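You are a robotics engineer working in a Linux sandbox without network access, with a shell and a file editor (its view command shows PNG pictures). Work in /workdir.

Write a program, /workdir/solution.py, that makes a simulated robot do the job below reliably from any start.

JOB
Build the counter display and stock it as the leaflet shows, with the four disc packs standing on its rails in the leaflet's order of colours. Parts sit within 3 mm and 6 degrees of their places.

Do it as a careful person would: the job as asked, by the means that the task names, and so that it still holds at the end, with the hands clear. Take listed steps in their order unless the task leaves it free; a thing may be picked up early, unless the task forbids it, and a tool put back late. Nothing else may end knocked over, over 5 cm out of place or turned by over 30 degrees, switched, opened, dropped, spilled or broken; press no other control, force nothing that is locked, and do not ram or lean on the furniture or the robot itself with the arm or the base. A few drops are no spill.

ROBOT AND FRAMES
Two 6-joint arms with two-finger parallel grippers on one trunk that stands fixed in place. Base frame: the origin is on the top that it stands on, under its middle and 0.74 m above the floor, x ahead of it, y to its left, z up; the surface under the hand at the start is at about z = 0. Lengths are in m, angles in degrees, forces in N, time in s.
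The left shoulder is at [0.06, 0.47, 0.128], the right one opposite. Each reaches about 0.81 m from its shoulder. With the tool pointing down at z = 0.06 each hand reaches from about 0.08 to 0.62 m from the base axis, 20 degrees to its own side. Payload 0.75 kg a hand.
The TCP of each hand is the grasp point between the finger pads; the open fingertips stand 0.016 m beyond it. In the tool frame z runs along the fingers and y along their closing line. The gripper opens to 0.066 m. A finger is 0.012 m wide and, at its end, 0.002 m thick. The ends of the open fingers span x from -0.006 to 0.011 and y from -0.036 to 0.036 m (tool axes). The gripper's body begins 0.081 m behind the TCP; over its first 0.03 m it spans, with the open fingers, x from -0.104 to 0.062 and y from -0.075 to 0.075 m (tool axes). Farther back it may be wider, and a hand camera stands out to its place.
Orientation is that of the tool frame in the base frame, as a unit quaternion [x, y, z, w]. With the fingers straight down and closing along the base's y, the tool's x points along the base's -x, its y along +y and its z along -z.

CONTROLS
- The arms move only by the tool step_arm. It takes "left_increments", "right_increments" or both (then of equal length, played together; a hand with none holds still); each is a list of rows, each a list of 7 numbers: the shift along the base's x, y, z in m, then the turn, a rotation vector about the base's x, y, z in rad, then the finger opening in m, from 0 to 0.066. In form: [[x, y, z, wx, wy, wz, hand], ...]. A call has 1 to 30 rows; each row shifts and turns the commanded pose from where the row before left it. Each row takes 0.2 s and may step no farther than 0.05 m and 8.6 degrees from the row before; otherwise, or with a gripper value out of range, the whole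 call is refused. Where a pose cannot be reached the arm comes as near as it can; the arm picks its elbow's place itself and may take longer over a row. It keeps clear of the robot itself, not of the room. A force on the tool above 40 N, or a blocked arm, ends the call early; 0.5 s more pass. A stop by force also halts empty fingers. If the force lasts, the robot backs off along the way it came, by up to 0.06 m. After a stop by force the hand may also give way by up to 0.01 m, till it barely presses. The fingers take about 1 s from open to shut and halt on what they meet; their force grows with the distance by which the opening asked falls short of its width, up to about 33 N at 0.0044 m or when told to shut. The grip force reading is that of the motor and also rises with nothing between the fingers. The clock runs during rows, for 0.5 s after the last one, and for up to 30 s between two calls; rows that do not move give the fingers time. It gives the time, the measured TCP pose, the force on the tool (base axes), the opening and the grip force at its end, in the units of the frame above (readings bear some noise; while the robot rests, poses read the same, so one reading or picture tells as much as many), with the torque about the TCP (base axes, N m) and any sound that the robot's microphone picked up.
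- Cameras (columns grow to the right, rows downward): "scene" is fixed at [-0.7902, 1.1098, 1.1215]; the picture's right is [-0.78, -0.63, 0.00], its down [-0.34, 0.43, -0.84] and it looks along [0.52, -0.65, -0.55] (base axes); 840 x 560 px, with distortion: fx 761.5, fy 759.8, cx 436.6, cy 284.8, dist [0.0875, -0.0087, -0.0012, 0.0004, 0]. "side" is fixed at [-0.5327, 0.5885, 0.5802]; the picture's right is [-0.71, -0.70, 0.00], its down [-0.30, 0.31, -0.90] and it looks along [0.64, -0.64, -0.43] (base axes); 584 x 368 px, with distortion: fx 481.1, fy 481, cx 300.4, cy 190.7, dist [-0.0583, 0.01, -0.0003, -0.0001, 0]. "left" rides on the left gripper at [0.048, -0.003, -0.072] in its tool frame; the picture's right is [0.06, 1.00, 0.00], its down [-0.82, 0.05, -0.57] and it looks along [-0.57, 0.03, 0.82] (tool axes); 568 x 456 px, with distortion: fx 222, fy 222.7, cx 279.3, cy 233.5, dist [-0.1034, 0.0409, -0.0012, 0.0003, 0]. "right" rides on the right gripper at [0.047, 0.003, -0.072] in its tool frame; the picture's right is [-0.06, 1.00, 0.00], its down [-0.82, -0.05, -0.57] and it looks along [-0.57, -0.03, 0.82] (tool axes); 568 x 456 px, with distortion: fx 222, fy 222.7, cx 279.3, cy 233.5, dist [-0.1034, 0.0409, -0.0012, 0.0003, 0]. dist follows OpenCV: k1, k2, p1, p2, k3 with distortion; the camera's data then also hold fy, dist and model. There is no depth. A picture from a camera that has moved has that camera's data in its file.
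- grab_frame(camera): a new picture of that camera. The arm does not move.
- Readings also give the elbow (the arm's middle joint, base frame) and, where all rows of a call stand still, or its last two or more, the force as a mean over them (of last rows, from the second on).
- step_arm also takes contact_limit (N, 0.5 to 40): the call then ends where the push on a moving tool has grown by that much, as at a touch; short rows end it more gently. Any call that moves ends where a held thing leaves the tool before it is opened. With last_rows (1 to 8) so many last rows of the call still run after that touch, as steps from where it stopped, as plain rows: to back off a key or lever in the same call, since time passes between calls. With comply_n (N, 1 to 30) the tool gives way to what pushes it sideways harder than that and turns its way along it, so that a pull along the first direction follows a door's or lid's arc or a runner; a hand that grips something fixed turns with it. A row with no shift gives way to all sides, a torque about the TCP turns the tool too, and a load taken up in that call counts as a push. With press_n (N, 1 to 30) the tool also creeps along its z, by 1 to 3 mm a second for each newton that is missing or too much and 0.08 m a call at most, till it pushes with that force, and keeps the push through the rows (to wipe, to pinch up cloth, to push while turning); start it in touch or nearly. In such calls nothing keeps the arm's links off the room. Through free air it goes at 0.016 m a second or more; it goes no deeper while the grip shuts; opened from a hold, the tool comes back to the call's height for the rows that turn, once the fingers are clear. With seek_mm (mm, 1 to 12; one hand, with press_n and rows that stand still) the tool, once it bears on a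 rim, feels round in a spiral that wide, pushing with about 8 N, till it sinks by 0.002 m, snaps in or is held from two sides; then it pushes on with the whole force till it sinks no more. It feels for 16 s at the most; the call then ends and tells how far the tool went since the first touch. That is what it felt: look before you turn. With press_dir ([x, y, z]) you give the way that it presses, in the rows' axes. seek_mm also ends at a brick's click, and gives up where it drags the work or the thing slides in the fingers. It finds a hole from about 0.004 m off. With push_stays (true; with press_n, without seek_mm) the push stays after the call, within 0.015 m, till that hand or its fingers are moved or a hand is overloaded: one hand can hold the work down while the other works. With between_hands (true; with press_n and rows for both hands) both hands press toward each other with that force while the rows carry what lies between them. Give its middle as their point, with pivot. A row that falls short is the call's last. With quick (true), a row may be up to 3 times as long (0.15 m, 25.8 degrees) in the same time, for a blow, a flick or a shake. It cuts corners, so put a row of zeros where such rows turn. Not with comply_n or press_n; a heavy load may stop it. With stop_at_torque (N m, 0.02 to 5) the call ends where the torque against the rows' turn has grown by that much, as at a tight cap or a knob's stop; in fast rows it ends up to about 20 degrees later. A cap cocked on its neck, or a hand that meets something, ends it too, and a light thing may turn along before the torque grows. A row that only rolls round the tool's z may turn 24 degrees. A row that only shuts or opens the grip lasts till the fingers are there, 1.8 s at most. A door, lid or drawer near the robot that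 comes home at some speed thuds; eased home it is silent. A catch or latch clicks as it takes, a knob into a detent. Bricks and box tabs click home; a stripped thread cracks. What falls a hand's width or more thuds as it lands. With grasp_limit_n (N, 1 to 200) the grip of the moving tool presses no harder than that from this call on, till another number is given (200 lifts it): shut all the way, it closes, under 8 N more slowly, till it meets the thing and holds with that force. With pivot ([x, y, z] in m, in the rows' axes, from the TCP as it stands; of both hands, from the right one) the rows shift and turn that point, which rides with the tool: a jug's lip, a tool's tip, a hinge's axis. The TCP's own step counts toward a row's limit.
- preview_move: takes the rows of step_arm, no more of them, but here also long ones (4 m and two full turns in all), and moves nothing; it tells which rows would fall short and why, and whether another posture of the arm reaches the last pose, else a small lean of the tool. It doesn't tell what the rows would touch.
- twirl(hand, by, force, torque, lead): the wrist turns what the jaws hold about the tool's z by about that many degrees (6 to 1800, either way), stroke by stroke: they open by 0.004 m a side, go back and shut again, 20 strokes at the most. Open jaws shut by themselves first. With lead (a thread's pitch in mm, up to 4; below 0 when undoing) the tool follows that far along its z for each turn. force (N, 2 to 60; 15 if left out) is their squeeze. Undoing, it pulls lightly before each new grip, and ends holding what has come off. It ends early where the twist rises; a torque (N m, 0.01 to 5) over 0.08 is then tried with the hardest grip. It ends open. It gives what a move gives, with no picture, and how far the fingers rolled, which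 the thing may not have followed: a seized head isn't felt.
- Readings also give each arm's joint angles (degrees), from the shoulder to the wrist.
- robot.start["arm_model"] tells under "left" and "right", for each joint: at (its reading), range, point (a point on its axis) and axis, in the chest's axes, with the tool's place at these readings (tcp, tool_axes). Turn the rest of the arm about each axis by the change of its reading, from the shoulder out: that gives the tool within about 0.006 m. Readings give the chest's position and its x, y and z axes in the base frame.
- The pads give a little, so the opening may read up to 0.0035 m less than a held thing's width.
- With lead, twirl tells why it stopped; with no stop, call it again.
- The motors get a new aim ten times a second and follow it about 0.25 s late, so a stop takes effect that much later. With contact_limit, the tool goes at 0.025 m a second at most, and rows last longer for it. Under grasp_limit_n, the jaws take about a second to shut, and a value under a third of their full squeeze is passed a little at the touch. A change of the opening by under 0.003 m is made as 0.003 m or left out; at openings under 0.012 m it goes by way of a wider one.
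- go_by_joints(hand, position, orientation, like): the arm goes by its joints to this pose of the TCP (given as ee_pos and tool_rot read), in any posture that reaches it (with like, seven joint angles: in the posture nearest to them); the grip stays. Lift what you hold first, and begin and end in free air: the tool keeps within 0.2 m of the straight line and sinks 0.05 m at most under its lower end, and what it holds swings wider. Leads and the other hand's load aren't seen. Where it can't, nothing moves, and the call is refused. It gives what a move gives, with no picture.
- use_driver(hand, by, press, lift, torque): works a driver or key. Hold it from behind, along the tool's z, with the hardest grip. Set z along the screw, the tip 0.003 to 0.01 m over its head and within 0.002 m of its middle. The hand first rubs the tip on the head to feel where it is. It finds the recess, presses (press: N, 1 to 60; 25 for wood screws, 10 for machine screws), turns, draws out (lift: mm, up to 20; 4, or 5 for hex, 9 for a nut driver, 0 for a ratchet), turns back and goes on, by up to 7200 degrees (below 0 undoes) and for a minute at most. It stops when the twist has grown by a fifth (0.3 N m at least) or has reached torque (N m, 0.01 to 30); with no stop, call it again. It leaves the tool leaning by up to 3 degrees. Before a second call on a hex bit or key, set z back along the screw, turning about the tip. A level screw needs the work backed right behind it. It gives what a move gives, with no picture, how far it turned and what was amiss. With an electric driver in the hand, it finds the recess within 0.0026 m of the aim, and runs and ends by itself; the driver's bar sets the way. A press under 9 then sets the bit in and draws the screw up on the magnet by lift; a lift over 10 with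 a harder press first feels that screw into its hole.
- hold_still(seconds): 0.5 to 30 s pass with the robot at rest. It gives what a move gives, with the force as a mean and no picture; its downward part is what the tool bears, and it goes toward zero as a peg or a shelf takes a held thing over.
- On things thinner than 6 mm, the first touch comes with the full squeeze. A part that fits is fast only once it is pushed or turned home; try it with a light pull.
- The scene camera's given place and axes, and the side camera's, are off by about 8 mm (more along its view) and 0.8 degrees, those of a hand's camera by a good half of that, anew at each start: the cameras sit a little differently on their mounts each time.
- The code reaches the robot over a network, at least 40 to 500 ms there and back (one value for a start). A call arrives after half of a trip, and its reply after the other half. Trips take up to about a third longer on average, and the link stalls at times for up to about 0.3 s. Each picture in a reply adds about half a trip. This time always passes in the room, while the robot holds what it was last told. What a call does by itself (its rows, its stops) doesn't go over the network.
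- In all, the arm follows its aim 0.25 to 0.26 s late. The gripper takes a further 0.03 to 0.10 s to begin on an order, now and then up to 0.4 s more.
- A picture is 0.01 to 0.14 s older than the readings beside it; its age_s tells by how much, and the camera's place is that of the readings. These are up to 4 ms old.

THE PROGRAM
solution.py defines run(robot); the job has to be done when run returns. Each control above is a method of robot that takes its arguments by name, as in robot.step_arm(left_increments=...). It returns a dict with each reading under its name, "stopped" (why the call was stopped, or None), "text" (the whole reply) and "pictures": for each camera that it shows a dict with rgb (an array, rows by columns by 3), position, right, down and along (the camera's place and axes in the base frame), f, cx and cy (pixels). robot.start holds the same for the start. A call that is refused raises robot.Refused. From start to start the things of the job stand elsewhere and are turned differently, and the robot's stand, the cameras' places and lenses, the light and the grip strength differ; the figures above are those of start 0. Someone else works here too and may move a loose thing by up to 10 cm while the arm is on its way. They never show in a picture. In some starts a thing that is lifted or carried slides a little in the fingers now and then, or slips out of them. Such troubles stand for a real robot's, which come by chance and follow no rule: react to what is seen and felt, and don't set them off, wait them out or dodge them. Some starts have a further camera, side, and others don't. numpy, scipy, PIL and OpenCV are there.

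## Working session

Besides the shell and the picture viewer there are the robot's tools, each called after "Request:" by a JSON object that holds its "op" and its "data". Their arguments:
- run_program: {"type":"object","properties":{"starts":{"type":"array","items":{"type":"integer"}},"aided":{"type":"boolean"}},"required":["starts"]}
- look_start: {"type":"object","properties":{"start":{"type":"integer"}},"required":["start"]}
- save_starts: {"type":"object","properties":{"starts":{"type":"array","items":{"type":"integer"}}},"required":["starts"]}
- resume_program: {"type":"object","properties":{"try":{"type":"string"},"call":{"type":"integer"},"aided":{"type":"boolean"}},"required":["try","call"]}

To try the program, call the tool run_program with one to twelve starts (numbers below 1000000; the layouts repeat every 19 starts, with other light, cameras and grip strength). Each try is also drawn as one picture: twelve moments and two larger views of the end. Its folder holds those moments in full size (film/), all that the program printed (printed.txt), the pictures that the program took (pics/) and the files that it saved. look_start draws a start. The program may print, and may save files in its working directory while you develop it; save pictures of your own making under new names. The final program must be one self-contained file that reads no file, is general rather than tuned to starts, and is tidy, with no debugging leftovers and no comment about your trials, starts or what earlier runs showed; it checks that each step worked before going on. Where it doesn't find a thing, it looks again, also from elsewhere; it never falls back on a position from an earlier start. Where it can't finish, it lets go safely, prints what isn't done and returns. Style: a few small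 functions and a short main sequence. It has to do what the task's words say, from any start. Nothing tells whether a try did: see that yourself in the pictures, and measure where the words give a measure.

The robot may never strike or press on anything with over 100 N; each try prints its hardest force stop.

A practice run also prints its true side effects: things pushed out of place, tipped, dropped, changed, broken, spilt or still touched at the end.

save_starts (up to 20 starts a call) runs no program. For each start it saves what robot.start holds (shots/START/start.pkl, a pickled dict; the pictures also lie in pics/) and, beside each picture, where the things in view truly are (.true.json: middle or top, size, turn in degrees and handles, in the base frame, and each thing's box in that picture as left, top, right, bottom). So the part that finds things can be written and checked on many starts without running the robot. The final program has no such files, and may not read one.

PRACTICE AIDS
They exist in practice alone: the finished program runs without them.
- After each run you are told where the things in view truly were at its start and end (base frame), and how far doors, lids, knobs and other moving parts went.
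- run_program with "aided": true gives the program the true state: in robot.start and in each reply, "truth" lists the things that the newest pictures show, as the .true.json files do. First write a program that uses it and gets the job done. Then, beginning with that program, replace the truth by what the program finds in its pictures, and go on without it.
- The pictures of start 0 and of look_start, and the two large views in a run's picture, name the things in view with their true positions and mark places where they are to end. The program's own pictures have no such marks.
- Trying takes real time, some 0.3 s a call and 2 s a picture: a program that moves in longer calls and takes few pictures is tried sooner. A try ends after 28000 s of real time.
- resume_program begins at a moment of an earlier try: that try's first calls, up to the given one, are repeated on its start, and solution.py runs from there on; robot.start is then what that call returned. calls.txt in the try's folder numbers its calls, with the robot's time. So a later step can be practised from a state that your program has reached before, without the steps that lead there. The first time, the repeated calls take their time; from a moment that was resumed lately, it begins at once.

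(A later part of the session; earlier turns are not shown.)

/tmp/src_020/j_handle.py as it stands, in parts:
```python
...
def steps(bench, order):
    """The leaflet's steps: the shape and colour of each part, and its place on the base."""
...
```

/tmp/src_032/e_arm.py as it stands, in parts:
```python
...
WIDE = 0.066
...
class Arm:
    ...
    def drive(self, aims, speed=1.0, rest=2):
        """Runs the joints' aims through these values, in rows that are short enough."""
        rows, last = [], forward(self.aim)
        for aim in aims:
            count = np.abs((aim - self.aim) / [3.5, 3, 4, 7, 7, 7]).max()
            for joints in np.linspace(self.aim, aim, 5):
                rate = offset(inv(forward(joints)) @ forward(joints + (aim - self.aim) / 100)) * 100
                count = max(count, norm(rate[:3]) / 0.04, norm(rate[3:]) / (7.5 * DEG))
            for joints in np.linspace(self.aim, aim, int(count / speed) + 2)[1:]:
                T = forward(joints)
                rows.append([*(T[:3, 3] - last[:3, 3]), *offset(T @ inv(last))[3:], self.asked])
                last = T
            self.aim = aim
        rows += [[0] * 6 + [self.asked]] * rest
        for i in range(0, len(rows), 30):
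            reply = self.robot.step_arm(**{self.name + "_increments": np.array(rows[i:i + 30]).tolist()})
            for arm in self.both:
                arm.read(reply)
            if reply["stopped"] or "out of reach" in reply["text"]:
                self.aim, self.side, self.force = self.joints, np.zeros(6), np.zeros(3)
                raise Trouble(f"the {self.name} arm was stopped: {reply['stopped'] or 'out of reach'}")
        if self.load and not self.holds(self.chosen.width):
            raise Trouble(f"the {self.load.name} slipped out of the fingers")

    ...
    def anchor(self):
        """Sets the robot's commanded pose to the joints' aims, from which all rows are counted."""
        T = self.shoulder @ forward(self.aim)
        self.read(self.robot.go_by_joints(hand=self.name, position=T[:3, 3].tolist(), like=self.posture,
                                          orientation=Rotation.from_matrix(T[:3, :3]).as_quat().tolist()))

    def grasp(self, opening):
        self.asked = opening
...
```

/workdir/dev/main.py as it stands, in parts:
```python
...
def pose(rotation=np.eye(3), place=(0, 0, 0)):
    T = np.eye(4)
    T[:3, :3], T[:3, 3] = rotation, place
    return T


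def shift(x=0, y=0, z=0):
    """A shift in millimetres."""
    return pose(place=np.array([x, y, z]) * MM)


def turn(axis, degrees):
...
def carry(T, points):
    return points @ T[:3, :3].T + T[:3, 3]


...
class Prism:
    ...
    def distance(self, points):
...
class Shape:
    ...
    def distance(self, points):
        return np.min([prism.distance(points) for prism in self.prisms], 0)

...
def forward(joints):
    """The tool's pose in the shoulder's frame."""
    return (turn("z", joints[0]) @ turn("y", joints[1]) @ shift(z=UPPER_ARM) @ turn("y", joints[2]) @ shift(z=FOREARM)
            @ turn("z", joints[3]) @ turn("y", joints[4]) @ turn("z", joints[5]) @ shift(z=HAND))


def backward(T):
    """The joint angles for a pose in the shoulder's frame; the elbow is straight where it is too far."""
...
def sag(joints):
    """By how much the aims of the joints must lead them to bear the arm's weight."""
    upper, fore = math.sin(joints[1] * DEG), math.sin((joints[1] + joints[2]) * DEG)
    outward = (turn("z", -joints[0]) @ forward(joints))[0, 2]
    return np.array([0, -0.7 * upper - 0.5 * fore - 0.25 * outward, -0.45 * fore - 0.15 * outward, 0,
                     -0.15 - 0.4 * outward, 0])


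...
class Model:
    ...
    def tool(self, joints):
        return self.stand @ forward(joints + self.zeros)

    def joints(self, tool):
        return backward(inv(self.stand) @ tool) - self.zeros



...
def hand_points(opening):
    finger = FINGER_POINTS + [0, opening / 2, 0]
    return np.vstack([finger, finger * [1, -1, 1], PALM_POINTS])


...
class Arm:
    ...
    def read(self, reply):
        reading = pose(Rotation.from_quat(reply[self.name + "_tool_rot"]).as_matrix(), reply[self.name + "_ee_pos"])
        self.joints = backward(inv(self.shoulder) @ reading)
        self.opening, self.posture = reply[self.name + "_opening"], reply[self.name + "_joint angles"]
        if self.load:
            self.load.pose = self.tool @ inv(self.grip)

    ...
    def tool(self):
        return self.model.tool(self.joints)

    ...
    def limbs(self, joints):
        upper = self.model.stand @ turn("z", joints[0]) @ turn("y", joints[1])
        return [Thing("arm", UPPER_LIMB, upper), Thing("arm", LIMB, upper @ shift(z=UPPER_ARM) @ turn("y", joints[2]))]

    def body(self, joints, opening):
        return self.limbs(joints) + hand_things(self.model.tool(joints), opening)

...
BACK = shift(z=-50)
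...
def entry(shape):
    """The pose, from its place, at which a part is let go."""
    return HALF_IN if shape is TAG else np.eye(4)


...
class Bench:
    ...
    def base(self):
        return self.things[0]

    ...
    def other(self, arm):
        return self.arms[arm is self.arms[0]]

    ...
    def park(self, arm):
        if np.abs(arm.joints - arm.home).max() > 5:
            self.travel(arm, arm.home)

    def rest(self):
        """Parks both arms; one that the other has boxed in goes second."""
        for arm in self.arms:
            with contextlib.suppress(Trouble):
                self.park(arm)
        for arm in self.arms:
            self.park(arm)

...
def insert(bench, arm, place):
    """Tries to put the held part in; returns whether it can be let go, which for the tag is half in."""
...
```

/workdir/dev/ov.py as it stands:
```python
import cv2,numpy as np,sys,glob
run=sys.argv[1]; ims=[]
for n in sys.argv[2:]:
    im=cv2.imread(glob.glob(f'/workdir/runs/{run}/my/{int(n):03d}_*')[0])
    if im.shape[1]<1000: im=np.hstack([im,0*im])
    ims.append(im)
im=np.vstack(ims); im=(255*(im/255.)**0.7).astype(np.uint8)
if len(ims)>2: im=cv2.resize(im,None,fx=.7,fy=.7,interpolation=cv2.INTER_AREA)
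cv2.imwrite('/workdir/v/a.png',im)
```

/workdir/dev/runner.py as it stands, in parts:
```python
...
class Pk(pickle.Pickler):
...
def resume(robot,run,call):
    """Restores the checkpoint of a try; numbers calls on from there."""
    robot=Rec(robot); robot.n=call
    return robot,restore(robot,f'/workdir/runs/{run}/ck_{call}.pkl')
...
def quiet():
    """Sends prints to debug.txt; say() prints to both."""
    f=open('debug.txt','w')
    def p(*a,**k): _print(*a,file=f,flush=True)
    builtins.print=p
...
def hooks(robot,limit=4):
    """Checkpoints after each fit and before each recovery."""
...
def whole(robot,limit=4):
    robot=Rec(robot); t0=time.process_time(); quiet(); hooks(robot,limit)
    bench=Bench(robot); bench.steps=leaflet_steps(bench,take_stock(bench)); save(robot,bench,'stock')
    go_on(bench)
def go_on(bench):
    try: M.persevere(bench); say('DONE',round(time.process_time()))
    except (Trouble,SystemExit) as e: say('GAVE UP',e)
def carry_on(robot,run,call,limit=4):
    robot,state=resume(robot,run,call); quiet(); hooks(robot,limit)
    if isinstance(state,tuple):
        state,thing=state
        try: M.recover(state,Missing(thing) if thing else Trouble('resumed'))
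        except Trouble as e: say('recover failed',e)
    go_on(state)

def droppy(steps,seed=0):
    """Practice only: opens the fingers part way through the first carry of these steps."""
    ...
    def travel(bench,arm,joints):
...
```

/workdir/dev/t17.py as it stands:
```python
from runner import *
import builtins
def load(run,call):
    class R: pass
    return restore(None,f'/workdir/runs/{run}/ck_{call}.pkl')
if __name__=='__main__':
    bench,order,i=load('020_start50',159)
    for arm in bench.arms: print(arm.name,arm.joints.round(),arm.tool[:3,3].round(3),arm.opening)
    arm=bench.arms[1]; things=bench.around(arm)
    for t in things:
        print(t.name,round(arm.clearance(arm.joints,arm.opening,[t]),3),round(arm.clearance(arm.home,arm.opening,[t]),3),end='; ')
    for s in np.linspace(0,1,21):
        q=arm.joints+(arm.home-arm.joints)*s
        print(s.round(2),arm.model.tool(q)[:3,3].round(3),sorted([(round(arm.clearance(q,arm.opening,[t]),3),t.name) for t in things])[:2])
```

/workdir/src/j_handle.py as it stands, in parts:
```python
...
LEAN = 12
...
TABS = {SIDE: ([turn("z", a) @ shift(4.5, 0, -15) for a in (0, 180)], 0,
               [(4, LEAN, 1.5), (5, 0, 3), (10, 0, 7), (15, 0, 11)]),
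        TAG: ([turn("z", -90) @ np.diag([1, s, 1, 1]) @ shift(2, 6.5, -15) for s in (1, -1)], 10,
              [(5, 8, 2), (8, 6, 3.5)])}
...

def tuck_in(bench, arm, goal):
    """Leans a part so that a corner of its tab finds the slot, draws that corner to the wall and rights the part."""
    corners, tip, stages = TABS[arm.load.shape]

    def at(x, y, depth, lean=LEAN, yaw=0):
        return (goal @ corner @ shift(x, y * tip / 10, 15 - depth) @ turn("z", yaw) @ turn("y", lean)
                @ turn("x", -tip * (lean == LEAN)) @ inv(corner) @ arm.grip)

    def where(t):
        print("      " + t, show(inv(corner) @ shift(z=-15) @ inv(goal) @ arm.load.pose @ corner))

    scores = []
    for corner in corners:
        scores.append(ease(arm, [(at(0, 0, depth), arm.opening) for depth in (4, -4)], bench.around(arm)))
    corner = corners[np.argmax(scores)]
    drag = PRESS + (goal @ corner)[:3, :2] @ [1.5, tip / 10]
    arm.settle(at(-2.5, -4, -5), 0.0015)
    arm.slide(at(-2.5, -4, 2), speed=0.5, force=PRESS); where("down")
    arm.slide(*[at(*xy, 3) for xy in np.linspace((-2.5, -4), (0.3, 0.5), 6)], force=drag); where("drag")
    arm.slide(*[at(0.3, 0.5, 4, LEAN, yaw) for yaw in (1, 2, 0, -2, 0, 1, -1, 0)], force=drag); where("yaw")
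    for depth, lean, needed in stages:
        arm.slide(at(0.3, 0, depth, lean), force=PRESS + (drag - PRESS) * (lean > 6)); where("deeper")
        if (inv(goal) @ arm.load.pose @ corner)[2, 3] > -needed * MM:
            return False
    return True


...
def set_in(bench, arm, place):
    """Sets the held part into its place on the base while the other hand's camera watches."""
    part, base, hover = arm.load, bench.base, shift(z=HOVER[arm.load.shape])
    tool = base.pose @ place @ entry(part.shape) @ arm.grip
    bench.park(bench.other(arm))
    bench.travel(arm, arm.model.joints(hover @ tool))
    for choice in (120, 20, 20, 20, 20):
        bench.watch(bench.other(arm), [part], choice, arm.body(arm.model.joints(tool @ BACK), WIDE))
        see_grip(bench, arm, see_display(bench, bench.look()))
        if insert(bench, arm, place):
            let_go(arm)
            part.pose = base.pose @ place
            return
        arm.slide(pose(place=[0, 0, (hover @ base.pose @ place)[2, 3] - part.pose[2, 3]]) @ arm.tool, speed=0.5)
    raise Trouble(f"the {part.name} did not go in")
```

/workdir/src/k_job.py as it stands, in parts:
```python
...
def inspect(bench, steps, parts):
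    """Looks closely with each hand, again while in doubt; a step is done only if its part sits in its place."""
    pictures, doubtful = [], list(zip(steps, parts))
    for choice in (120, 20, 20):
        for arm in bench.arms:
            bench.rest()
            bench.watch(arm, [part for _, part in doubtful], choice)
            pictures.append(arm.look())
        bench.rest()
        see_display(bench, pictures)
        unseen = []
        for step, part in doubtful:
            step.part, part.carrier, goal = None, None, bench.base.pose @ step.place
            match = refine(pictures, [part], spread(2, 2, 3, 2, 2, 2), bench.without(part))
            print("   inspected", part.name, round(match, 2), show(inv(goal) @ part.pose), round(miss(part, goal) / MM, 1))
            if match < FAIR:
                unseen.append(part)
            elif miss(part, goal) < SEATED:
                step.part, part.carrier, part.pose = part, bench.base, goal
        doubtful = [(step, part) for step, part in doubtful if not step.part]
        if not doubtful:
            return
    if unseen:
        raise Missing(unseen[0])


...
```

```bash
cd /workdir && ls runs/033_start76/my | tr '\n' ' '; python dev/ov.py 033_start76 4 16 24; cd dev; cat > t30.py <<'E'
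from rp import *
from t17 import load
import sys
def gaps(run,bench):
    L=[json.loads(l) for l in open(f'/workdir/runs/{run}/log.jsonl')]; out=[]
    for d in L:
        if 'left_ee_pos' in d and d['n']>78:
            for a in bench.arms: a.load=None; a.read(d)
            a,b=bench.arms
            if norm(a.tool[:3,3]-b.tool[:3,3])>0.35: continue
            pts=np.vstack([carry(a.tool,hand_points(a.opening)),carry(a.limbs(a.joints)[1].pose,LIMB_POINTS)])
            g=distance(pts,b.body(b.joints,b.opening),0.1)
            out.append((round(g,3),d['n'],'meet the other' in d['text'],round(norm(a.tool[:3,3]-b.tool[:3,3]),3)))
    return out
for run in sys.argv[1:]:
    ck=sorted(int(f.split('_')[-1][:-4]) for f in glob.glob(f'/workdir/runs/{run}/ck_*.pkl'))[0]
    bench=load(run,ck); G=gaps(run,bench)
    print(run,[tuple(map(float,g)) for g in G if g[2]],[tuple(map(float,g[:2])) for g in sorted(G)[:40:5]])
E
python t30.py 033_start76 033_start71 033_start72 033_start73 033_start74 033_start75
```

```text
001_rack.jpg 002_side.jpg 003_base.jpg 004_side.jpg 005_base.jpg 006_side.jpg 007_base.jpg 008_side.jpg 009_base.jpg 010_side.jpg 011_base.jpg 012_side.jpg 013_side.jpg 014_side.jpg 015_base.jpg 016_side.jpg 017_base.jpg 018_side.jpg 019_base.jpg 020_side.jpg 021_base.jpg 022_side.jpg 023_base.jpg 024_side.jpg 025_base.jpg 026_side.jpg 033_start76 [(0.012, 101.0, 1.0, 0.157), (0.018, 121.0, 1.0, 0.164), (0.013, 137.0, 1.0, 0.157), (0.014, 156.0, 1.0, 0.177), (0.018, 176.0, 1.0, 0.167), (0.013, 191.0, 1.0, 0.169)] [(0.001, 104.0), (0.01, 170.0), (0.012, 97.0), (0.012, 103.0), (0.013, 191.0), (0.014, 155.0), (0.015, 116.0), (0.017, 118.0)]
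033_start71 [] [(0.022, 479.0), (0.023, 473.0), (0.024, 437.0), (0.024, 469.0), (0.025, 436.0), (0.027, 177.0), (0.027, 435.0), (0.028, 431.0)]
033_start72 [] [(0.015, 414.0), (0.018, 410.0), (0.02, 271.0), (0.021, 275.0), (0.022, 254.0), (0.022, 263.0), (0.022, 416.0), (0.023, 273.0)]
033_start73 [] [(0.018, 343.0), (0.021, 225.0), (0.022, 331.0), (0.023, 379.0), (0.025, 222.0), (0.025, 268.0), (0.026, 187.0), (0.026, 455.0)]
033_start74 [] [(0.013, 148.0), (0.015, 151.0), (0.018, 93.0), (0.022, 340.0), (0.024, 343.0), (0.025, 336.0), (0.029, 109.0), (0.03, 102.0)]
033_start75 [] [(0.019, 93.0), (0.02, 114.0), (0.02, 305.0), (0.022, 219.0), (0.023, 109.0), (0.023, 407.0), (0.024, 293.0), (0.025, 292.0)]
```

View /workdir/v/a.png

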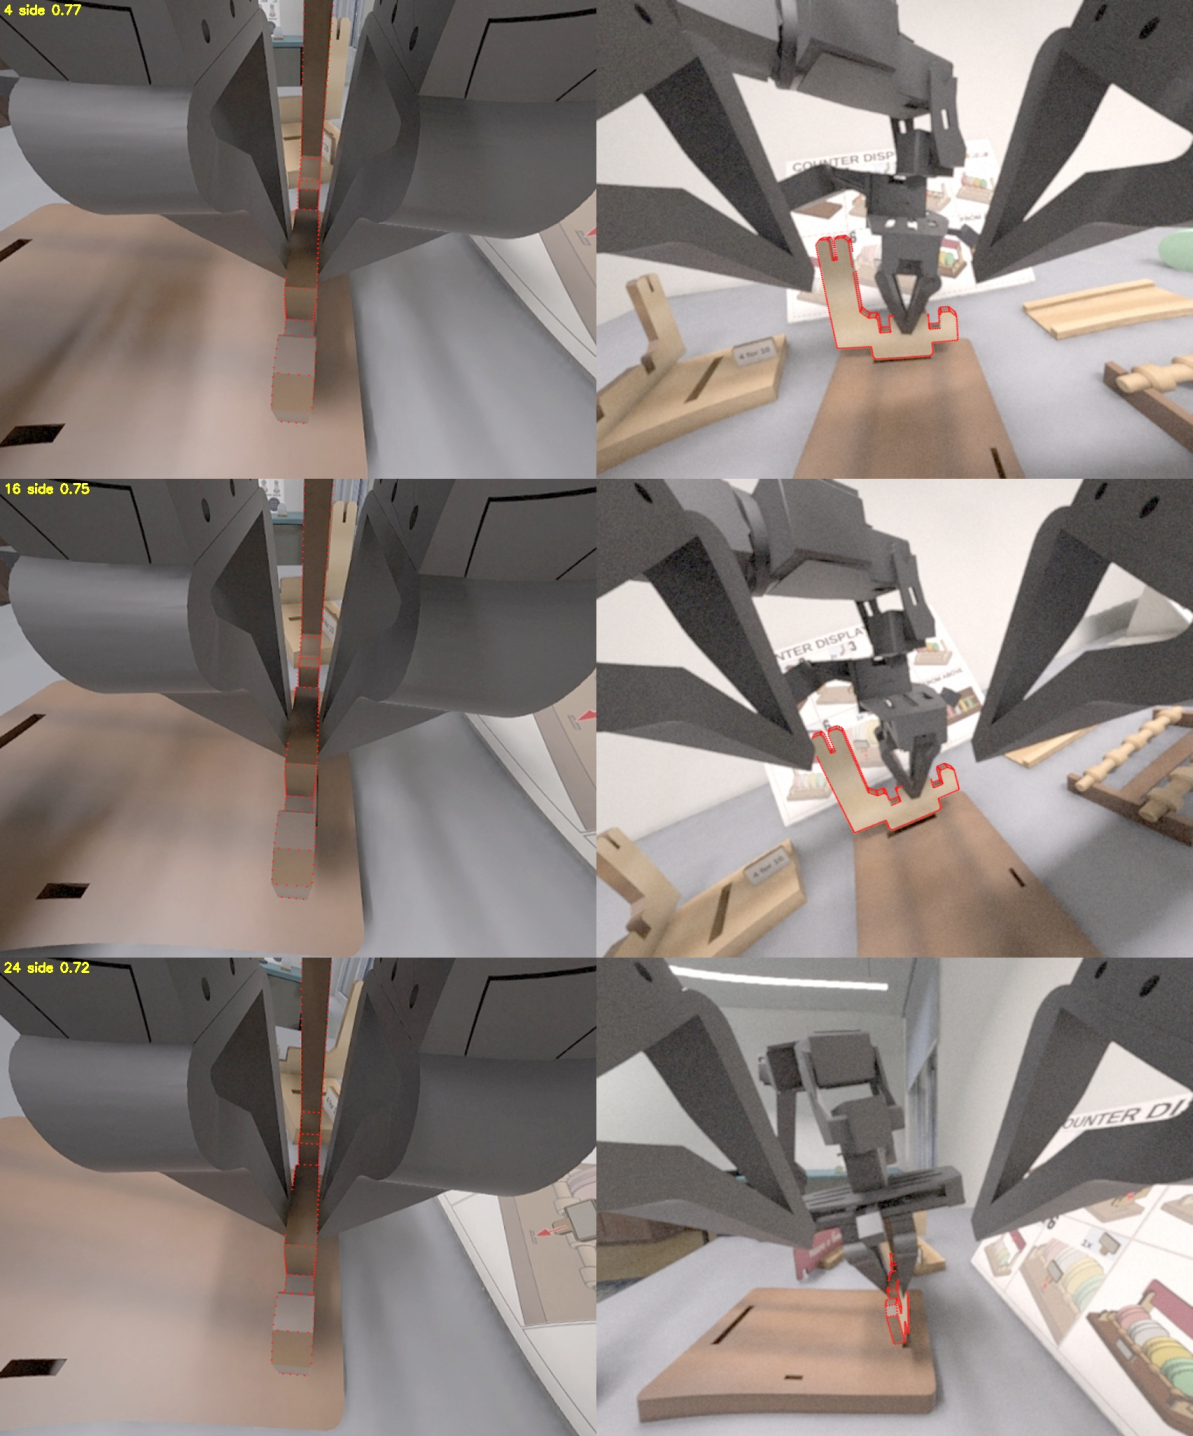

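```bash
cd /workdir && python - <<'E'
import json,sys
sys.path.insert(0,'dev')
from main import *
np.set_printoptions(suppress=True,linewidth=200)
L=[json.loads(l) for l in open('/workdir/runs/033_start76/log.jsonl')]
for d in L:
    if 'left_ee_pos' in d and d['n']>60:
        T=pose(Rotation.from_quat(d['left_tool_rot']).as_matrix(),d['left_ee_pos']); q=backward(inv(shift(60,470,128))@T)
        if np.abs(q-[-15,-22,105,0,97,0]).max()<12 and 'left_increments' in d['args']: print(d['n'],(q-[-15,-22,105,0,97,0]).round(1))
    if 'out of reach' in d.get('text',''): print(d['n'],[l for l in d['text'].split('\n') if 'out of reach' in l], len(d['args']['left_increments']))
E
```

```text
101 ['left hand out of reach, approached as far as the arm can: row 1 (row 1: the arm would meet the other arm; short by 0.004 m and 1.0 degrees)'] 10
107 [-3.9 -1.1 -0.2  0.3  2.2 -3.4]
121 ['left hand out of reach, approached as far as the arm can: row 2 (row 2: the arm would meet the other arm; short by 0.003 m and 0.0 degrees)'] 8
127 [-0.2  0.3 -1.  -0.3  1.2  0.2]
137 ['left hand out of reach, approached as far as the arm can: row 2 (row 2: the arm would meet the other arm; short by 0.009 m and 1.0 degrees)'] 4
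143 [ 0.6  0.8 -2.1 -0.4  1.9 -0.3]
156 ['left hand out of reach, approached as far as the arm can: row 5 (row 5: the arm would meet the other arm; short by 0.003 m and 0.0 degrees)'] 8
162 [-2.  -0.8 -1.2 -0.1  2.8 -1.4]
176 ['left hand out of reach, approached as far as the arm can: row 2 (row 2: the arm would meet the other arm; short by 0.004 m and 0.0 degrees)'] 8
182 [-1.6  0.6 -2.2 -0.5  2.4 -1.1]
191 ['left hand out of reach, approached as far as the arm can: row 3 (row 3: the arm would meet the other arm; short by 0.003 m and 1.0 degrees)'] 5
197 [ 0.7  1.3 -4.4 -1.2  4.8  0.1]
```

```bash
cd /workdir/dev && cat > t30.py <<'E'
from rp import *
from t17 import load
import sys
NAMES=['upper','fore','palm','f1','f2']
def gaps(run,bench):
    L=[json.loads(l) for l in open(f'/workdir/runs/{run}/log.jsonl')]; out=[]
    for d in L:
        if 'left_ee_pos' in d and d['n']>78:
            for a in bench.arms: a.load=None; a.read(d)
            a,b=bench.arms
            if norm(a.tool[:3,3]-b.tool[:3,3])>0.35: continue
            rows=[]
            for x,y in ((a,b),(b,a)):
                local=np.vstack([hand_points(x.opening),carry(inv(x.tool)@x.limbs(x.joints)[1].pose,LIMB_POINTS)]); pts=carry(x.tool,local)
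                D=np.array([t.shape.distance(carry(inv(t.pose),pts)) for t in y.body(y.joints,y.opening)]); i,j=np.unravel_index(D.argmin(),D.shape)
                rows.append((round(float(D.min())*1000),d['n'],'meet the other' in d['text'],x.name,(local[j]*1000).round().tolist(),NAMES[i],(carry(inv(y.tool),pts[j])*1000).round().tolist()))
            out.append(min(rows))
    return out
for run in sys.argv[1:]:
    ck=sorted(int(f.split('_')[-1][:-4]) for f in glob.glob(f'/workdir/runs/{run}/ck_*.pkl'))[0]
    bench=load(run,ck); G=gaps(run,bench); print(run)
    for g in [g for g in G if g[2]]+sorted(G)[:2]: print('  ',g)
E
python t30.py 033_start76 033_start72 033_start73 033_start74 033_start75 031_start61 031_start62 032_start67 032_start70
```

```text
033_start76
   (9, 101, True, 'right', [-94.0, 26.0, -88.0], 'fore', [-50.0, 49.0, -253.0])
   (10, 121, True, 'right', [-34.0, 76.0, -74.0], 'fore', [-94.0, 90.0, -215.0])
   (10, 137, True, 'right', [-34.0, 76.0, -74.0], 'fore', [-88.0, 86.0, -214.0])
   (14, 156, True, 'left', [-67.0, 66.0, -198.0], 'f1', [-44.0, 53.0, -31.0])
   (14, 176, True, 'right', [-34.0, 76.0, -74.0], 'fore', [-95.0, 93.0, -218.0])
   (5, 191, True, 'right', [-34.0, 76.0, -74.0], 'fore', [-101.0, 90.0, -219.0])
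   (-7, 104, False, 'right', [-110.0, 26.0, -88.0], 'fore', [-50.0, 36.0, -231.0])
   (-1, 159, False, 'right', [-94.0, 26.0, -88.0], 'fore', [-48.0, 40.0, -242.0])
033_start72
   (10, 411, False, 'right', [-22.0, 76.0, -74.0], 'f2', [-28.0, -29.0, -10.0])
   (10, 414, False, 'right', [-22.0, 76.0, -74.0], 'f2', [-29.0, -30.0, -13.0])
033_start73
   (14, 331, False, 'right', [62.0, 0.0, -69.0], 'f2', [-32.0, -31.0, -6.0])
   (14, 343, False, 'right', [62.0, 0.0, -69.0], 'f2', [-22.0, -30.0, 9.0])
033_start74
   (13, 148, False, 'left', [-110.0, -26.0, -88.0], 'f2', [-11.0, -29.0, 25.0])
   (14, 149, False, 'left', [-110.0, -26.0, -88.0], 'f2', [-11.0, -27.0, 25.0])
033_start75
   (15, 296, False, 'right', [62.0, 12.0, -69.0], 'f1', [-23.0, 30.0, 10.0])
   (16, 298, False, 'right', [62.0, 12.0, -69.0], 'f1', [-24.0, 28.0, 9.0])
031_start61
   (14, 284, False, 'left', [16.0, -76.0, -74.0], 'f2', [-28.0, -25.0, -6.0])
   (15, 259, False, 'left', [10.0, -9.0, 17.0], 'f1', [18.0, 10.0, 30.0])
031_start62
   (19, 93, False, 'left', [62.0, 12.0, -69.0], 'palm', [81.0, -13.0, -95.0])
   (19, 152, False, 'left', [-110.0, -26.0, -88.0], 'f2', [-16.0, -38.0, 30.0])
032_start67
   (8, 564, False, 'right', [10.0, 21.0, 17.0], 'f1', [16.0, 22.0, 17.0])
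   (10, 579, False, 'right', [10.0, -9.0, 17.0], 'f2', [24.0, -6.0, 6.0])
032_start70
   (14, 264, False, 'left', [16.0, -76.0, -74.0], 'f2', [-11.0, -21.0, 14.0])
   (14, 267, False, 'left', [16.0, -76.0, -74.0], 'f2', [-10.0, -22.0, 13.0])
```

```bash
cd /workdir && python - <<'E'
p='src/j_handle.py'; s=open(p).read()
s=s.replace('''def tuck_in(bench, arm, goal):
    """Leans a part so that a corner of its tab finds the slot, draws that corner to the wall and rights the part."""
    corners, tip, stages = TABS[arm.load.shape]

    def at(x, y, depth, lean=LEAN, yaw=0):
        return (goal @ corner @ shift(x, y * tip / 10, 15 - depth) @ turn("z", yaw) @ turn("y", lean)
                @ turn("x", -tip * (lean == LEAN)) @ inv(corner) @ arm.grip)
''','''def leaned(corner, tip, x=0, y=0, depth=0, lean=LEAN, yaw=0):
    """The pose, from its place, of a part that leans about a corner of its tab."""
    return (corner @ shift(x, y * tip / 10, 15 - depth) @ turn("z", yaw) @ turn("y", lean)
            @ turn("x", -tip * (lean == LEAN)) @ inv(corner))


def tuck_in(bench, arm, goal):
    """Leans a part so that a corner of its tab finds the slot, draws that corner to the wall and rights the part."""
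    corners, tip, stages = TABS[arm.load.shape]

    def at(*stage):
        return goal @ leaned(corner, tip, *stage) @ arm.grip
''')
s=s.replace('''    tool = base.pose @ place @ entry(part.shape) @ arm.grip
    bench.park(bench.other(arm))
    bench.travel(arm, arm.model.joints(hover @ tool))
''','''    tool = base.pose @ place @ entry(part.shape) @ arm.grip
    corners, tip, _ = TABS.get(part.shape, ([], 0, []))
    ahead = [tool, tool @ BACK] + [base.pose @ place @ leaned(corner, tip) @ arm.grip for corner in corners]
    swept = [thing for T in ahead for thing in arm.body(arm.model.joints(T), arm.chosen.snug)]
    bench.park(bench.other(arm))
    bench.travel(arm, arm.model.joints(hover @ tool))
''')
s=s.replace("choice, arm.body(arm.model.joints(tool @ BACK), WIDE))","choice, swept)")
open(p,'w').write(s)
p='src/e_arm.py'; s=open(p).read()
s=s.replace('''                self.aim, self.side, self.force = self.joints, np.zeros(6), np.zeros(3)
                raise''','''                self.aim, self.side, self.force = self.joints + sag(self.joints), np.zeros(6), np.zeros(3)
                self.anchor()
                raise''')
s=s.replace('''        T = self.shoulder @ forward(self.aim)
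        self.read(self.robot.go_by_joints(hand=self.name, position=T[:3, 3].tolist(), like=self.posture,
                                          orientation=Rotation.from_matrix(T[:3, :3]).as_quat().tolist()))
''','''        T = self.shoulder @ forward(self.aim)
        with contextlib.suppress(self.robot.Refused):
            self.read(self.robot.go_by_joints(hand=self.name, position=T[:3, 3].tolist(), like=self.posture,
                                              orientation=Rotation.from_matrix(T[:3, :3]).as_quat().tolist()))
''')
open(p,'w').write(s)
p='src/k_job.py'; s=open(p).read()
s=s.replace('''    bench.rest()
    return list(held''','''    bench.rest()
    for arm in bench.arms:
        arm.anchor()
    return list(held''')
open(p,'w').write(s)
E
sh dev/build.sh; cat dev/rec.py
cat > solution.py <<'E'
import sys; sys.path.insert(0,'/workdir/dev')
from runner import *
def run(robot):
    watch0=Bench.watch; n=[0]
    def watch(bench,arm,things,choice,avoid=()):
        n[0]+=1
        return watch0(bench,arm,things,choice,avoid if n[0]>2 else avoid[5:10])
    Bench.watch=watch
    carry_on(robot,'033_start76',78,limit=6)
E
```

```text
import json,pickle,os,time
class Rec:
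    """Logs calls and pictures."""
    def __init__(s,robot):
        s.r=robot; s.start=robot.start; s.Refused=robot.Refused; s.n=0; s.log=open('log.jsonl','w'); s.last=robot.start; s.note={}
        os.makedirs('my',exist_ok=True); pickle.dump(robot.start,open('start.pkl','wb'))
    def __getattr__(s,name):
        def f(**k):
            r=getattr(s.r,name)(**k); s.n+=1
            if 'left_ee_pos' in r: s.last=r
            d={a:b for a,b in r.items() if a not in('pictures','arm_model')}; d.update(n=s.n,call=name,args=k,**s.note)
            s.log.write(json.dumps(d,default=lambda o:o.tolist())+'\n'); s.log.flush()
            if name=='step_arm':
                ex=[l for l in r['text'].split('\n') if l.split(':')[0] not in s.start and 'joints allow' not in l and 'mean force' not in l]
                if r['stopped'] or ex: print('  !',s.n,r['stopped'],ex)
            return r
        return f
```

Request:
{"op": "resume_program", "data": {"try": "033_start76", "call": 78}}

```text
start 76: the program ran to its end; ended at 1543 s after 408 calls; force stops 0; side effects: none; picture: runs/034_start76/film.png
truly, at the start (base frame, m): display base middle [0.238, 0.05, 0.011], turned -8.0 degrees; display side middle [0.351, 0.307, 0.069], turned -78.0 degrees; display side middle [0.363, 0.254, 0.069], turned -78.0 degrees; price tag middle [0.369, 0.202, 0.025], turned -78.0 degrees; header sign middle [0.215, 0.281, 0.035], turned -114.0 degrees; beaded rail middle [0.216, -0.246, 0.019], turned -86.0 degrees; beaded rail middle [0.268, -0.243, 0.019], turned -86.0 degrees; disc pack middle [0.269, -0.428, 0.035], turned -85.0 degrees; disc pack middle [0.04, -0.27, 0.035], turned 2.0 degrees; disc pack middle [0.1, -0.127, 0.035], turned -86.0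 degrees; disc pack middle [0.425, -0.46, 0.035], turned -72.0 degrees; pack rest middle [0.37, -0.245, 0.007], turned -90.0 degrees; rail rest middle [0.241, -0.244, 0.011], turned -86.0 degrees; leaflet middle [0.569, -0.002, 0.133], turned -90.0 degrees; parts rack middle [0.358, 0.252, 0.01], turned -78.0 degrees; sign rest middle [0.215, 0.281, 0.008], turned -114.0 degrees
truly, at the end (base frame, m): display base middle [0.237, 0.049, 0.011], turned -8.0 degrees; display side middle [0.142, 0.07, 0.071], turned -8.0 degrees; display side middle [0.334, 0.043, 0.071], turned -8.0 degrees; price tag middle [0.228, -0.01, 0.027], turned -8.0 degrees; header sign middle [0.245, 0.101, 0.13], turned -8.0 degrees; beaded rail middle [0.24, 0.066, 0.042], turned 172.0 degrees; beaded rail middle [0.233, 0.017, 0.042], turned -8.0 degrees; disc pack middle [0.176, 0.05, 0.073], turned -8.0 degrees; disc pack middle [0.216, 0.044, 0.073], turned -8.0 degrees; disc pack middle [0.257, 0.038, 0.073], turned -8.0 degrees; disc pack middle [0.3, 0.032, 0.073], turned -8.0 degrees; sign rest middle [0.214, 0.282, 0.008], turned -115.0 degrees; rail rest middle [0.24, -0.245, 0.011], turned -86.0 degrees; parts rack middle [0.356, 0.256, 0.01], turned -79.0 degrees; pack rest middle [0.37, -0.245, 0.007], turned -90.0 degrees; clamp bar middle [0.215, -0.67, 0.016], turned -90.0 degrees
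DONE 207
```

```bash
cd /workdir && cat > solution.py <<'E'
import sys; sys.path.insert(0,'/workdir/dev')
from runner import *
def run(robot):
    step0=robot.step_arm; n=[0]
    class R:
        start=robot.start; Refused=robot.Refused
        def __getattr__(s,k): return getattr(robot,k)
        def step_arm(s,**k):
            r=step0(**k)
            if n[0]<2 and any(np.hypot(*a.force[:2])>1 for a in ARMS):
                n[0]+=1; r=dict(r,text=r['text']+'\nfaked out of reach')
            return r
    rob,bench=resume(R(),'033_start76',78); ARMS=bench.arms; quiet(); hooks(rob,6)
    bench.steps=bench.steps[:1]+bench.steps[1:]
    fit0=M.fit
    def fit(b,step):
        if b.steps[0].part: raise SystemExit
        fit0(b,step)
    M.fit=fit
    go_on(bench)
E
```

```text
(no output)
```

Request:
{"op": "resume_program", "data": {"try": "033_start76", "call": 78}}

```text
start 76: the program ran to its end; ended at 497 s after 82 calls; force stops 0; side effects: none; picture: runs/035_start76/film.png
truly, at the start (base frame, m): display base middle [0.238, 0.05, 0.011], turned -8.0 degrees; display side middle [0.351, 0.307, 0.069], turned -78.0 degrees; display side middle [0.363, 0.254, 0.069], turned -78.0 degrees; price tag middle [0.369, 0.202, 0.025], turned -78.0 degrees; header sign middle [0.215, 0.281, 0.035], turned -114.0 degrees; beaded rail middle [0.216, -0.246, 0.019], turned -86.0 degrees; beaded rail middle [0.268, -0.243, 0.019], turned -86.0 degrees; disc pack middle [0.269, -0.428, 0.035], turned -85.0 degrees; disc pack middle [0.04, -0.27, 0.035], turned 2.0 degrees; disc pack middle [0.1, -0.127, 0.035], turned -86.0 degrees; disc pack middle [0.425, -0.46, 0.035], turned -72.0 degrees; pack rest middle [0.37, -0.245, 0.007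], turned -90.0 degrees; rail rest middle [0.241, -0.244, 0.011], turned -86.0 degrees; leaflet middle [0.569, -0.002, 0.133], turned -90.0 degrees; parts rack middle [0.358, 0.252, 0.01], turned -78.0 degrees; sign rest middle [0.215, 0.281, 0.008], turned -114.0 degrees
truly, at the end (base frame, m): display base middle [0.235, 0.049, 0.011], turned -8.0 degrees; display side middle [0.351, 0.308, 0.069], turned -78.0 degrees; display side middle [0.332, 0.044, 0.071], turned -8.0 degrees; price tag middle [0.368, 0.202, 0.025], turned -78.0 degrees; header sign middle [0.215, 0.281, 0.035], turned -114.0 degrees; beaded rail middle [0.216, -0.246, 0.019], turned -86.0 degrees; beaded rail middle [0.268, -0.243, 0.019], turned -86.0 degrees; disc pack middle [0.269, -0.428, 0.035], turned -85.0 degrees; disc pack middle [0.04, -0.27, 0.035], turned 2.0 degrees; disc pack middle [0.1, -0.127, 0.035], turned -86.0 degrees; disc pack middle [0.425, -0.46, 0.035], turned -72.0 degrees; sign rest middle [0.215, 0.281, 0.008], turned -114.0 degrees; rail rest middle [0.241, -0.244, 0.011], turned -86.0 degrees; parts rack middle [0.358, 0.253, 0.01], turned -78.0 degrees; pack rest middle [0.37, -0.245, 0.007], turned -90.0 degrees; clamp bar middle [0.215, -0.67, 0.016], turned -90.0 degrees
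TROUBLE 101 0 the left arm was stopped: out of reach
TROUBLE 121 0 the left arm was stopped: out of reach
GAVE UP
```

```bash
cd /workdir && cut -c1-140 runs/035_start76/debug.txt; python - <<'E'
import json,sys
sys.path.insert(0,'dev')
from main import *
np.set_printoptions(suppress=True,linewidth=200)
L=[json.loads(l) for l in open('/workdir/runs/035_start76/log.jsonl')]
for i,d in enumerate(L):
    if 'left_ee_pos' in d:
        T=pose(Rotation.from_quat(d['left_tool_rot']).as_matrix(),d['left_ee_pos']); q=backward(inv(shift(60,470,128))@T)
        if np.abs(q-[-15,-22,105,0,97,0]).max()<12 and 'left_increments' in d['args']: print(d['n'],'home',(q-[-15,-22,105,0,97,0]).round(1))
    if d['call']=='go_by_joints' and d['args']['hand']=='left': print(d['n'],L[i-1].get('left_ee_pos'),d['left_ee_pos'],L[i-1].get('clock'),d['clock'],d['left_opening'],d['left_grip_force'],d['stopped'],[l for l in d['text'].split('\n') if not l.startswith(('left','right','clock','chest'))])
E
```

```text
   workability 0.27
side  0.65 left 0.88 grip 12 left 0.73 grip 12  51 12
   pick rack 0.85 [-0.2 -0.3  0.3 -0.1 -0.  -0.1]
   pick side 0.84 [-0.2 -0.3  0.3 -0.2 -0.  -0.1]
      shut [-1.1 -0.1  1.3  0.1 -0.2  0. ] 0.0078
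      display 0.83 [-0.1  0.4 -0.2 -0.   0.   0. ] 0.88 [-0.1 -0.3  0.5] 0.84 [-0.1  0.1 -0.3]
      grip 1 0.79 [-0.3  0.5 -0.4  0.3  0.3 -0.8]
      down [-0.3  1.4 -1.4  0.5 12.   0.2]
  ! 100 None ['faked out of reach']
Looking again, as the left arm was stopped: out of reach.
CHECKPOINT 101 trouble
TROUBLE 101 0 the left arm was stopped: out of reach
   workability 0.27
side  0.74 left 1.00 grip 12 left 0.74 grip 12  1 12
      display 0.79 [-0.2 -0.2  0.3 -0.1 -0.1 -0.1] 0.89 [-0.  -0.   0.1] 0.81 [ 1.3  0.  -0.1]
      grip 1 0.77 [-0.2  0.2 -0.7 -0.3  0.   0. ]
      down [-2.7  1.2 -2.3  0.4 11.9  0.3]
  ! 120 None ['faked out of reach']
Looking again, as the left arm was stopped: out of reach.
CHECKPOINT 121 trouble
TROUBLE 121 0 the left arm was stopped: out of reach
   workability 0.27
side  0.74 left 1.00 grip 12 left 0.74 grip 12  1 12
      display 0.79 [-1.7 -0.4  0.2  0.1 -0.1  0.3] 0.85 [ 0.1 -0.2 -0.1] 0.86 [ 0.8  0.4 -0.5]
      grip 1 0.79 [-0.1  0.4  0.8  0.1 -0.1  0.1]
      down [-1.3  1.1 -2.2  0.3 11.9  0.3]
      drag [ 0.5  0.8 -2.7  0.3 11.5  0.4]
      yaw [ 3.   0.5 -3.   0.4 11.1  0.6]
      deeper [ 2.8  0.7 -3.2  0.5 11.2  0.8]
      deeper [ 2.6 -0.2 -7.4  0.1 -0.5 -0.1]
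      deeper [  2.1   0.1 -12.   -0.   -0.6  -0.1]
      deeper [  1.7   0.8 -15.3   0.1  -0.5  -0.1]
      display 0.89 [-1.6 -0.9 -0.5  0.   0.  -0.1] 0.95 [0.  0.2 0.1] 0.90 [ 0.1  0.  -0.4]
      grip 1 0.79 [ 0.2 -0.5  0.2  0.1 -0.2 -0. ]
   set side [ 0.2 -0.2  0.4  0.   0.3 -0. ] 1.0
      display 0.81 [ 0.3 -0.1  0.3  0.1  0.1  0.1] 0.96 [-0.1  0.3  0.4] 0.81 [-0.2 -0.  -0.2]
   inspected side 0.78 [-0.1 -0.   0.2 -0.3 -0.3 -0.2] 0.7
CHECKPOINT 160 fit 0
GAVE UP 
101 [0.3207, 0.0343, 0.0607] [0.3209, 0.0346, 0.0605] 297.1 298.1 0.0078 26.1 None []
107 home [-0.3 -0.2 -0.1  0.   0.  -0.2]
109 [0.2355, 0.4224, 0.2496] [0.235, 0.4226, 0.2494] 324.6 325.7 0.0078 25.6 None []
121 [0.3195, 0.0341, 0.0604] [0.3194, 0.0342, 0.0603] 365.9 367.0 0.0078 26.4 None []
126 home [-0.1  0.5  0.2 -0.3  0.   0.2]
128 [0.2369, 0.421, 0.2453] [0.2369, 0.421, 0.2453] 393.7 394.8 0.0078 25.9 None []
152 home [-0.5  0.1 -0.2  0.1 -0.3 -0.5]
153 home [-0.5  0.  -0.2  0.1 -0.3 -0.5]
157 home [-0.  -0.6  0.3  0.3 -0.2  0.1]
```

```bash
cd /workdir && cat > solution.py <<'E'
import sys; sys.path.insert(0,'/workdir/dev')
from runner import *
def run(robot):
    droppy({5,8,9},int(robot.start['left_ee_pos'][0]*1e4)); whole(robot,limit=9)
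E
```

```text
(no output)
```

Request:
{"op": "run_program", "data": {"starts": [77,78,79,80]}}

```text
start 77: the program ran to its end; ended at 1730 s after 611 calls; force stops 0; side effects: none; picture: runs/036_start77/film.png
truly, at the start (base frame, m): display base middle [0.259, 0.025, 0.011], turned -150.0 degrees; display side middle [0.365, 0.308, 0.069], turned -96.0 degrees; display side middle [0.359, 0.253, 0.069], turned -96.0 degrees; price tag middle [0.349, 0.202, 0.025], turned -96.0 degrees; header sign middle [0.236, 0.276, 0.035], turned -68.0 degrees; beaded rail middle [0.222, -0.29, 0.019], turned -88.0 degrees; beaded rail middle [0.274, -0.288, 0.019], turned -88.0 degrees; disc pack middle [0.144, -0.235, 0.035], turned 148.0 degrees; disc pack middle [0.557, -0.246, 0.035], turned 27.0 degrees; disc pack middle [0.455, -0.377, 0.035], turned -99.0 degrees; disc pack middle [0.374, -0.215, 0.04], turned -87.0 degrees; leaflet middle [0.548, 0.022, 0.133], turned -88.0 degrees; parts rack middle [0.354, 0.254, 0.01], turned -96.0 degrees; sign rest middle [0.236, 0.276, 0.008], turned -68.0 degrees; pack rest middle [0.376, -0.242, 0.007], turned -87.0 degrees; rail rest middle [0.247, -0.289, 0.011], turned -88.0 degrees
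truly, at the end (base frame, m): display base middle [0.257, 0.026, 0.011], turned -150.0 degrees; display side middle [0.177, -0.029, 0.071], turned -150.0 degrees; display side middle [0.345, 0.068, 0.071], turned -150.0 degrees; price tag middle [0.227, 0.077, 0.027], turned 30.0 degrees; header sign middle [0.284, -0.02, 0.13], turned 30.0 degrees; beaded rail middle [0.266, 0.011, 0.042], turned -150.0 degrees; beaded rail middle [0.242, 0.054, 0.042], turned 30.0 degrees; disc pack middle [0.307, 0.063, 0.073], turned -150.0 degrees; disc pack middle [0.272, 0.043, 0.073], turned -150.0 degrees; disc pack middle [0.235, 0.021, 0.073], turned -150.0 degrees; disc pack middle [0.2, 0.001, 0.073], turned 30.0 degrees; rail rest middle [0.246, -0.289, 0.011], turned -88.0 degrees; sign rest middle [0.234, 0.275, 0.008], turned -68.0 degrees; parts rack middle [0.353, 0.255, 0.01], turned -97.0 degrees; pack rest middle [0.374, -0.243, 0.007], turned -88.0 degrees; clamp bar middle [0.215, -0.67, 0.016], turned -90.0 degrees
DROP 271 pack [ 0.482 -0.226  0.124]
TROUBLE 273 5 the pack slipped out of the fingers
DROP 416 sign [0.249 0.234 0.162]
TROUBLE 418 8 the sign slipped out of the fingers
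DROP 511 tag [0.26  0.216 0.194]
TROUBLE 513 9 the tag slipped out of the fingers
DONE 230

start 78: the program crashed; ended at 1852 s after 672 calls; force stops 0; side effects: none; picture: runs/036_start78/film.png
truly, at the start (base frame, m): display base middle [0.308, 0.02, 0.011], turned -90.0 degrees; display side middle [0.388, 0.349, 0.069], turned -112.0 degrees; display side middle [0.367, 0.298, 0.069], turned -112.0 degrees; price tag middle [0.343, 0.252, 0.025], turned -112.0 degrees; header sign middle [0.156, 0.218, 0.035], turned -88.0 degrees; beaded rail middle [0.146, -0.258, 0.019], turned -72.0 degrees; beaded rail middle [0.195, -0.243, 0.019], turned -72.0 degrees; disc pack middle [0.168, -0.042, 0.035], turned 126.0 degrees; disc pack middle [0.412, 0.006, 0.035], turned -13.0 degrees; disc pack middle [0.501, -0.388, 0.035], turned 21.0 degrees; disc pack middle [0.37, -0.154, 0.041], turned 60.0 degrees; parts rack middle [0.363, 0.3, 0.01], turned -112.0 degrees; rail rest middle [0.17, -0.251, 0.011], turned -72.0 degrees; pack rest middle [0.375, -0.241, 0.007], turned -87.0 degrees; sign rest middle [0.156, 0.218, 0.008], turned -88.0 degrees; leaflet middle [0.56, 0.058, 0.133], turned -91.0 degrees
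truly, at the end (base frame, m): display base middle [0.302, 0.021, 0.011], turned -87.0 degrees; display side middle [0.304, 0.118, 0.071], turned -87.0 degrees; display side middle [0.314, -0.076, 0.071], turned -87.0 degrees; price tag middle [0.294, 0.207, 0.021], turned -104.0 degrees; header sign middle [0.354, 0.024, 0.13], turned -87.0 degrees; beaded rail middle [0.319, 0.022, 0.042], turned -87.0 degrees; beaded rail middle [0.27, 0.019, 0.042], turned -87.0 degrees; disc pack middle [0.291, 0.082, 0.073], turned 93.0 degrees; disc pack middle [0.293, 0.041, 0.073], turned 93.0 degrees; disc pack middle [0.295, 0.0, 0.073], turned 93.0 degrees; disc pack middle [0.298, -0.042, 0.073], turned -87.0 degrees; parts rack middle [0.366, 0.305, 0.01], turned -110.0 degrees; rail rest middle [0.17, -0.251, 0.011], turned -72.0 degrees; sign rest middle [0.156, 0.218, 0.008], turned -88.0 degrees; pack rest middle [0.374, -0.241, 0.007], turned -87.0 degrees; clamp bar middle [0.215, -0.67, 0.016], turned -90.0 degrees
DROP 289 pack [0.404 0.015 0.167]
TROUBLE 291 5 the pack slipped out of the fingers
TROUBLE 331 5 the fingers missed the pack
TROUBLE 339 5 the pack is not where it was
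TROUBLE 380 5 the fingers missed the pack
TROUBLE 390 5 the pack is not where it was
DROP 550 sign [0.205 0.158 0.161]
TROUBLE 552 8 the sign slipped out of the fingers
DROP 631 tag [0.295 0.21  0.136]
TROUBLE 633 9 the tag slipped out of the fingers
TROUBLE 665 9 the tag is not where it was

start 79: the program crashed; ended at 992 s after 338 calls; force stops 0; side effects: di white on the floor; picture: runs/036_start79/film.png
truly, at the start (base frame, m): display base middle [0.279, 0.02, 0.011], turned -87.0 degrees; display side middle [0.377, 0.349, 0.069], turned -112.0 degrees; display side middle [0.357, 0.299, 0.069], turned -112.0 degrees; price tag middle [0.332, 0.252, 0.025], turned -112.0 degrees; header sign middle [0.218, 0.317, 0.035], turned -79.0 degrees; beaded rail middle [0.202, -0.274, 0.019], turned -99.0 degrees; beaded rail middle [0.253, -0.282, 0.019], turned -99.0 degrees; disc pack middle [0.265, -0.454, 0.035], turned 14.0 degrees; disc pack middle [0.419, -0.071, 0.035], turned -156.0 degrees; disc pack middle [0.435, -0.38, 0.035], turned -19.0 degrees; disc pack middle [0.132, -0.017, 0.035], turned -140.0 degrees; parts rack middle [0.352, 0.3, 0.01], turned -112.0 degrees; sign rest middle [0.218, 0.317, 0.008], turned -79.0 degrees; leaflet middle [0.566, 0.034, 0.133], turned -87.0 degrees; pack rest middle [0.37, -0.245, 0.007], turned -90.0 degrees; rail rest middle [0.227, -0.278, 0.011], turned -99.0 degrees
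truly, at the end (base frame, m): display base middle [0.279, 0.022, 0.011], turned -87.0 degrees; display side middle [0.281, 0.12, 0.071], turned -86.0 degrees; display side middle [0.293, -0.074, 0.071], turned -87.0 degrees; price tag middle [0.333, 0.253, 0.025], turned -112.0 degrees; header sign middle [0.218, 0.317, 0.035], turned -79.0 degrees; beaded rail middle [0.296, 0.023, 0.042], turned -86.0 degrees; beaded rail middle [0.247, 0.02, 0.042], turned 94.0 degrees; disc pack middle [0.268, 0.084, 0.073], turned 93.0 degrees; disc pack middle [-0.238, 0.014, -0.73], turned -34.0 degrees; disc pack middle [0.435, -0.38, 0.035], turned -19.0 degrees; disc pack middle [0.132, -0.017, 0.035], turned -140.0 degrees; sign rest middle [0.218, 0.317, 0.008], turned -79.0 degrees; rail rest middle [0.227, -0.278, 0.011], turned -99.0 degrees; parts rack middle [0.352, 0.302, 0.01], turned -112.0 degrees; pack rest middle [0.374, -0.245, 0.007], turned -92.0 degrees; clamp bar middle [0.215, -0.67, 0.016], turned -90.0 degrees
DROP 298 pack [ 0.309 -0.152  0.279]
TROUBLE 300 5 the pack slipped out of the fingers
TROUBLE 331 5 the pack is not where it was

start 80: the program ran to its end; ended at 1955 s after 635 calls; force stops 0; side effects: none; picture: runs/036_start80/film.png
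truly, at the start (base frame, m): display base middle [0.35, 0.019, 0.011], turned -101.0 degrees; display side middle [0.394, 0.35, 0.069], turned -88.0 degrees; display side middle [0.396, 0.295, 0.069], turned -88.0 degrees; price tag middle [0.393, 0.243, 0.025], turned -88.0 degrees; header sign middle [0.247, 0.332, 0.035], turned -125.0 degrees; beaded rail middle [0.162, -0.224, 0.019], turned -91.0 degrees; beaded rail middle [0.214, -0.225, 0.019], turned -91.0 degrees; disc pack middle [0.46, -0.367, 0.035], turned 92.0 degrees; disc pack middle [0.187, 0.125, 0.035], turned 45.0 degrees; disc pack middle [0.283, -0.432, 0.035], turned -101.0 degrees; disc pack middle [0.214, 0.024, 0.035], turned -24.0 degrees; parts rack middle [0.391, 0.294, 0.01], turned -88.0 degrees; sign rest middle [0.247, 0.332, 0.008], turned -125.0 degrees; rail rest middle [0.187, -0.225, 0.011], turned -91.0 degrees; leaflet middle [0.559, -0.019, 0.133], turned -89.0 degrees; pack rest middle [0.37, -0.245, 0.007], turned -90.0 degrees
truly, at the end (base frame, m): display base middle [0.349, 0.02, 0.011], turned -101.0 degrees; display side middle [0.374, 0.114, 0.071], turned -101.0 degrees; display side middle [0.338, -0.077, 0.071], turned -101.0 degrees; price tag middle [0.29, 0.031, 0.027], turned -101.0 degrees; header sign middle [0.401, 0.011, 0.13], turned 79.0 degrees; beaded rail middle [0.366, 0.017, 0.042], turned -101.0 degrees; beaded rail middle [0.318, 0.027, 0.042], turned 79.0 degrees; disc pack middle [0.353, 0.083, 0.073], turned -101.0 degrees; disc pack middle [0.345, 0.042, 0.073], turned 79.0 degrees; disc pack middle [0.338, 0.001, 0.073], turned 79.0 degrees; disc pack middle [0.33, -0.039, 0.073], turned -101.0 degrees; sign rest middle [0.245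, 0.333, 0.008], turned -125.0 degrees; parts rack middle [0.39, 0.298, 0.01], turned -87.0 degrees; rail rest middle [0.187, -0.225, 0.011], turned -92.0 degrees; pack rest middle [0.37, -0.245, 0.007], turned -90.0 degrees; clamp bar middle [0.215, -0.67, 0.016], turned -90.0 degrees
DROP 294 pack [0.233 0.089 0.18 ]
TROUBLE 296 5 the pack slipped out of the fingers
DROP 466 sign [0.348 0.232 0.198]
TROUBLE 468 8 the sign slipped out of the fingers
DROP 551 tag [0.219 0.13  0.127]
TROUBLE 553 9 the tag slipped out of the fingers
DONE 217
```

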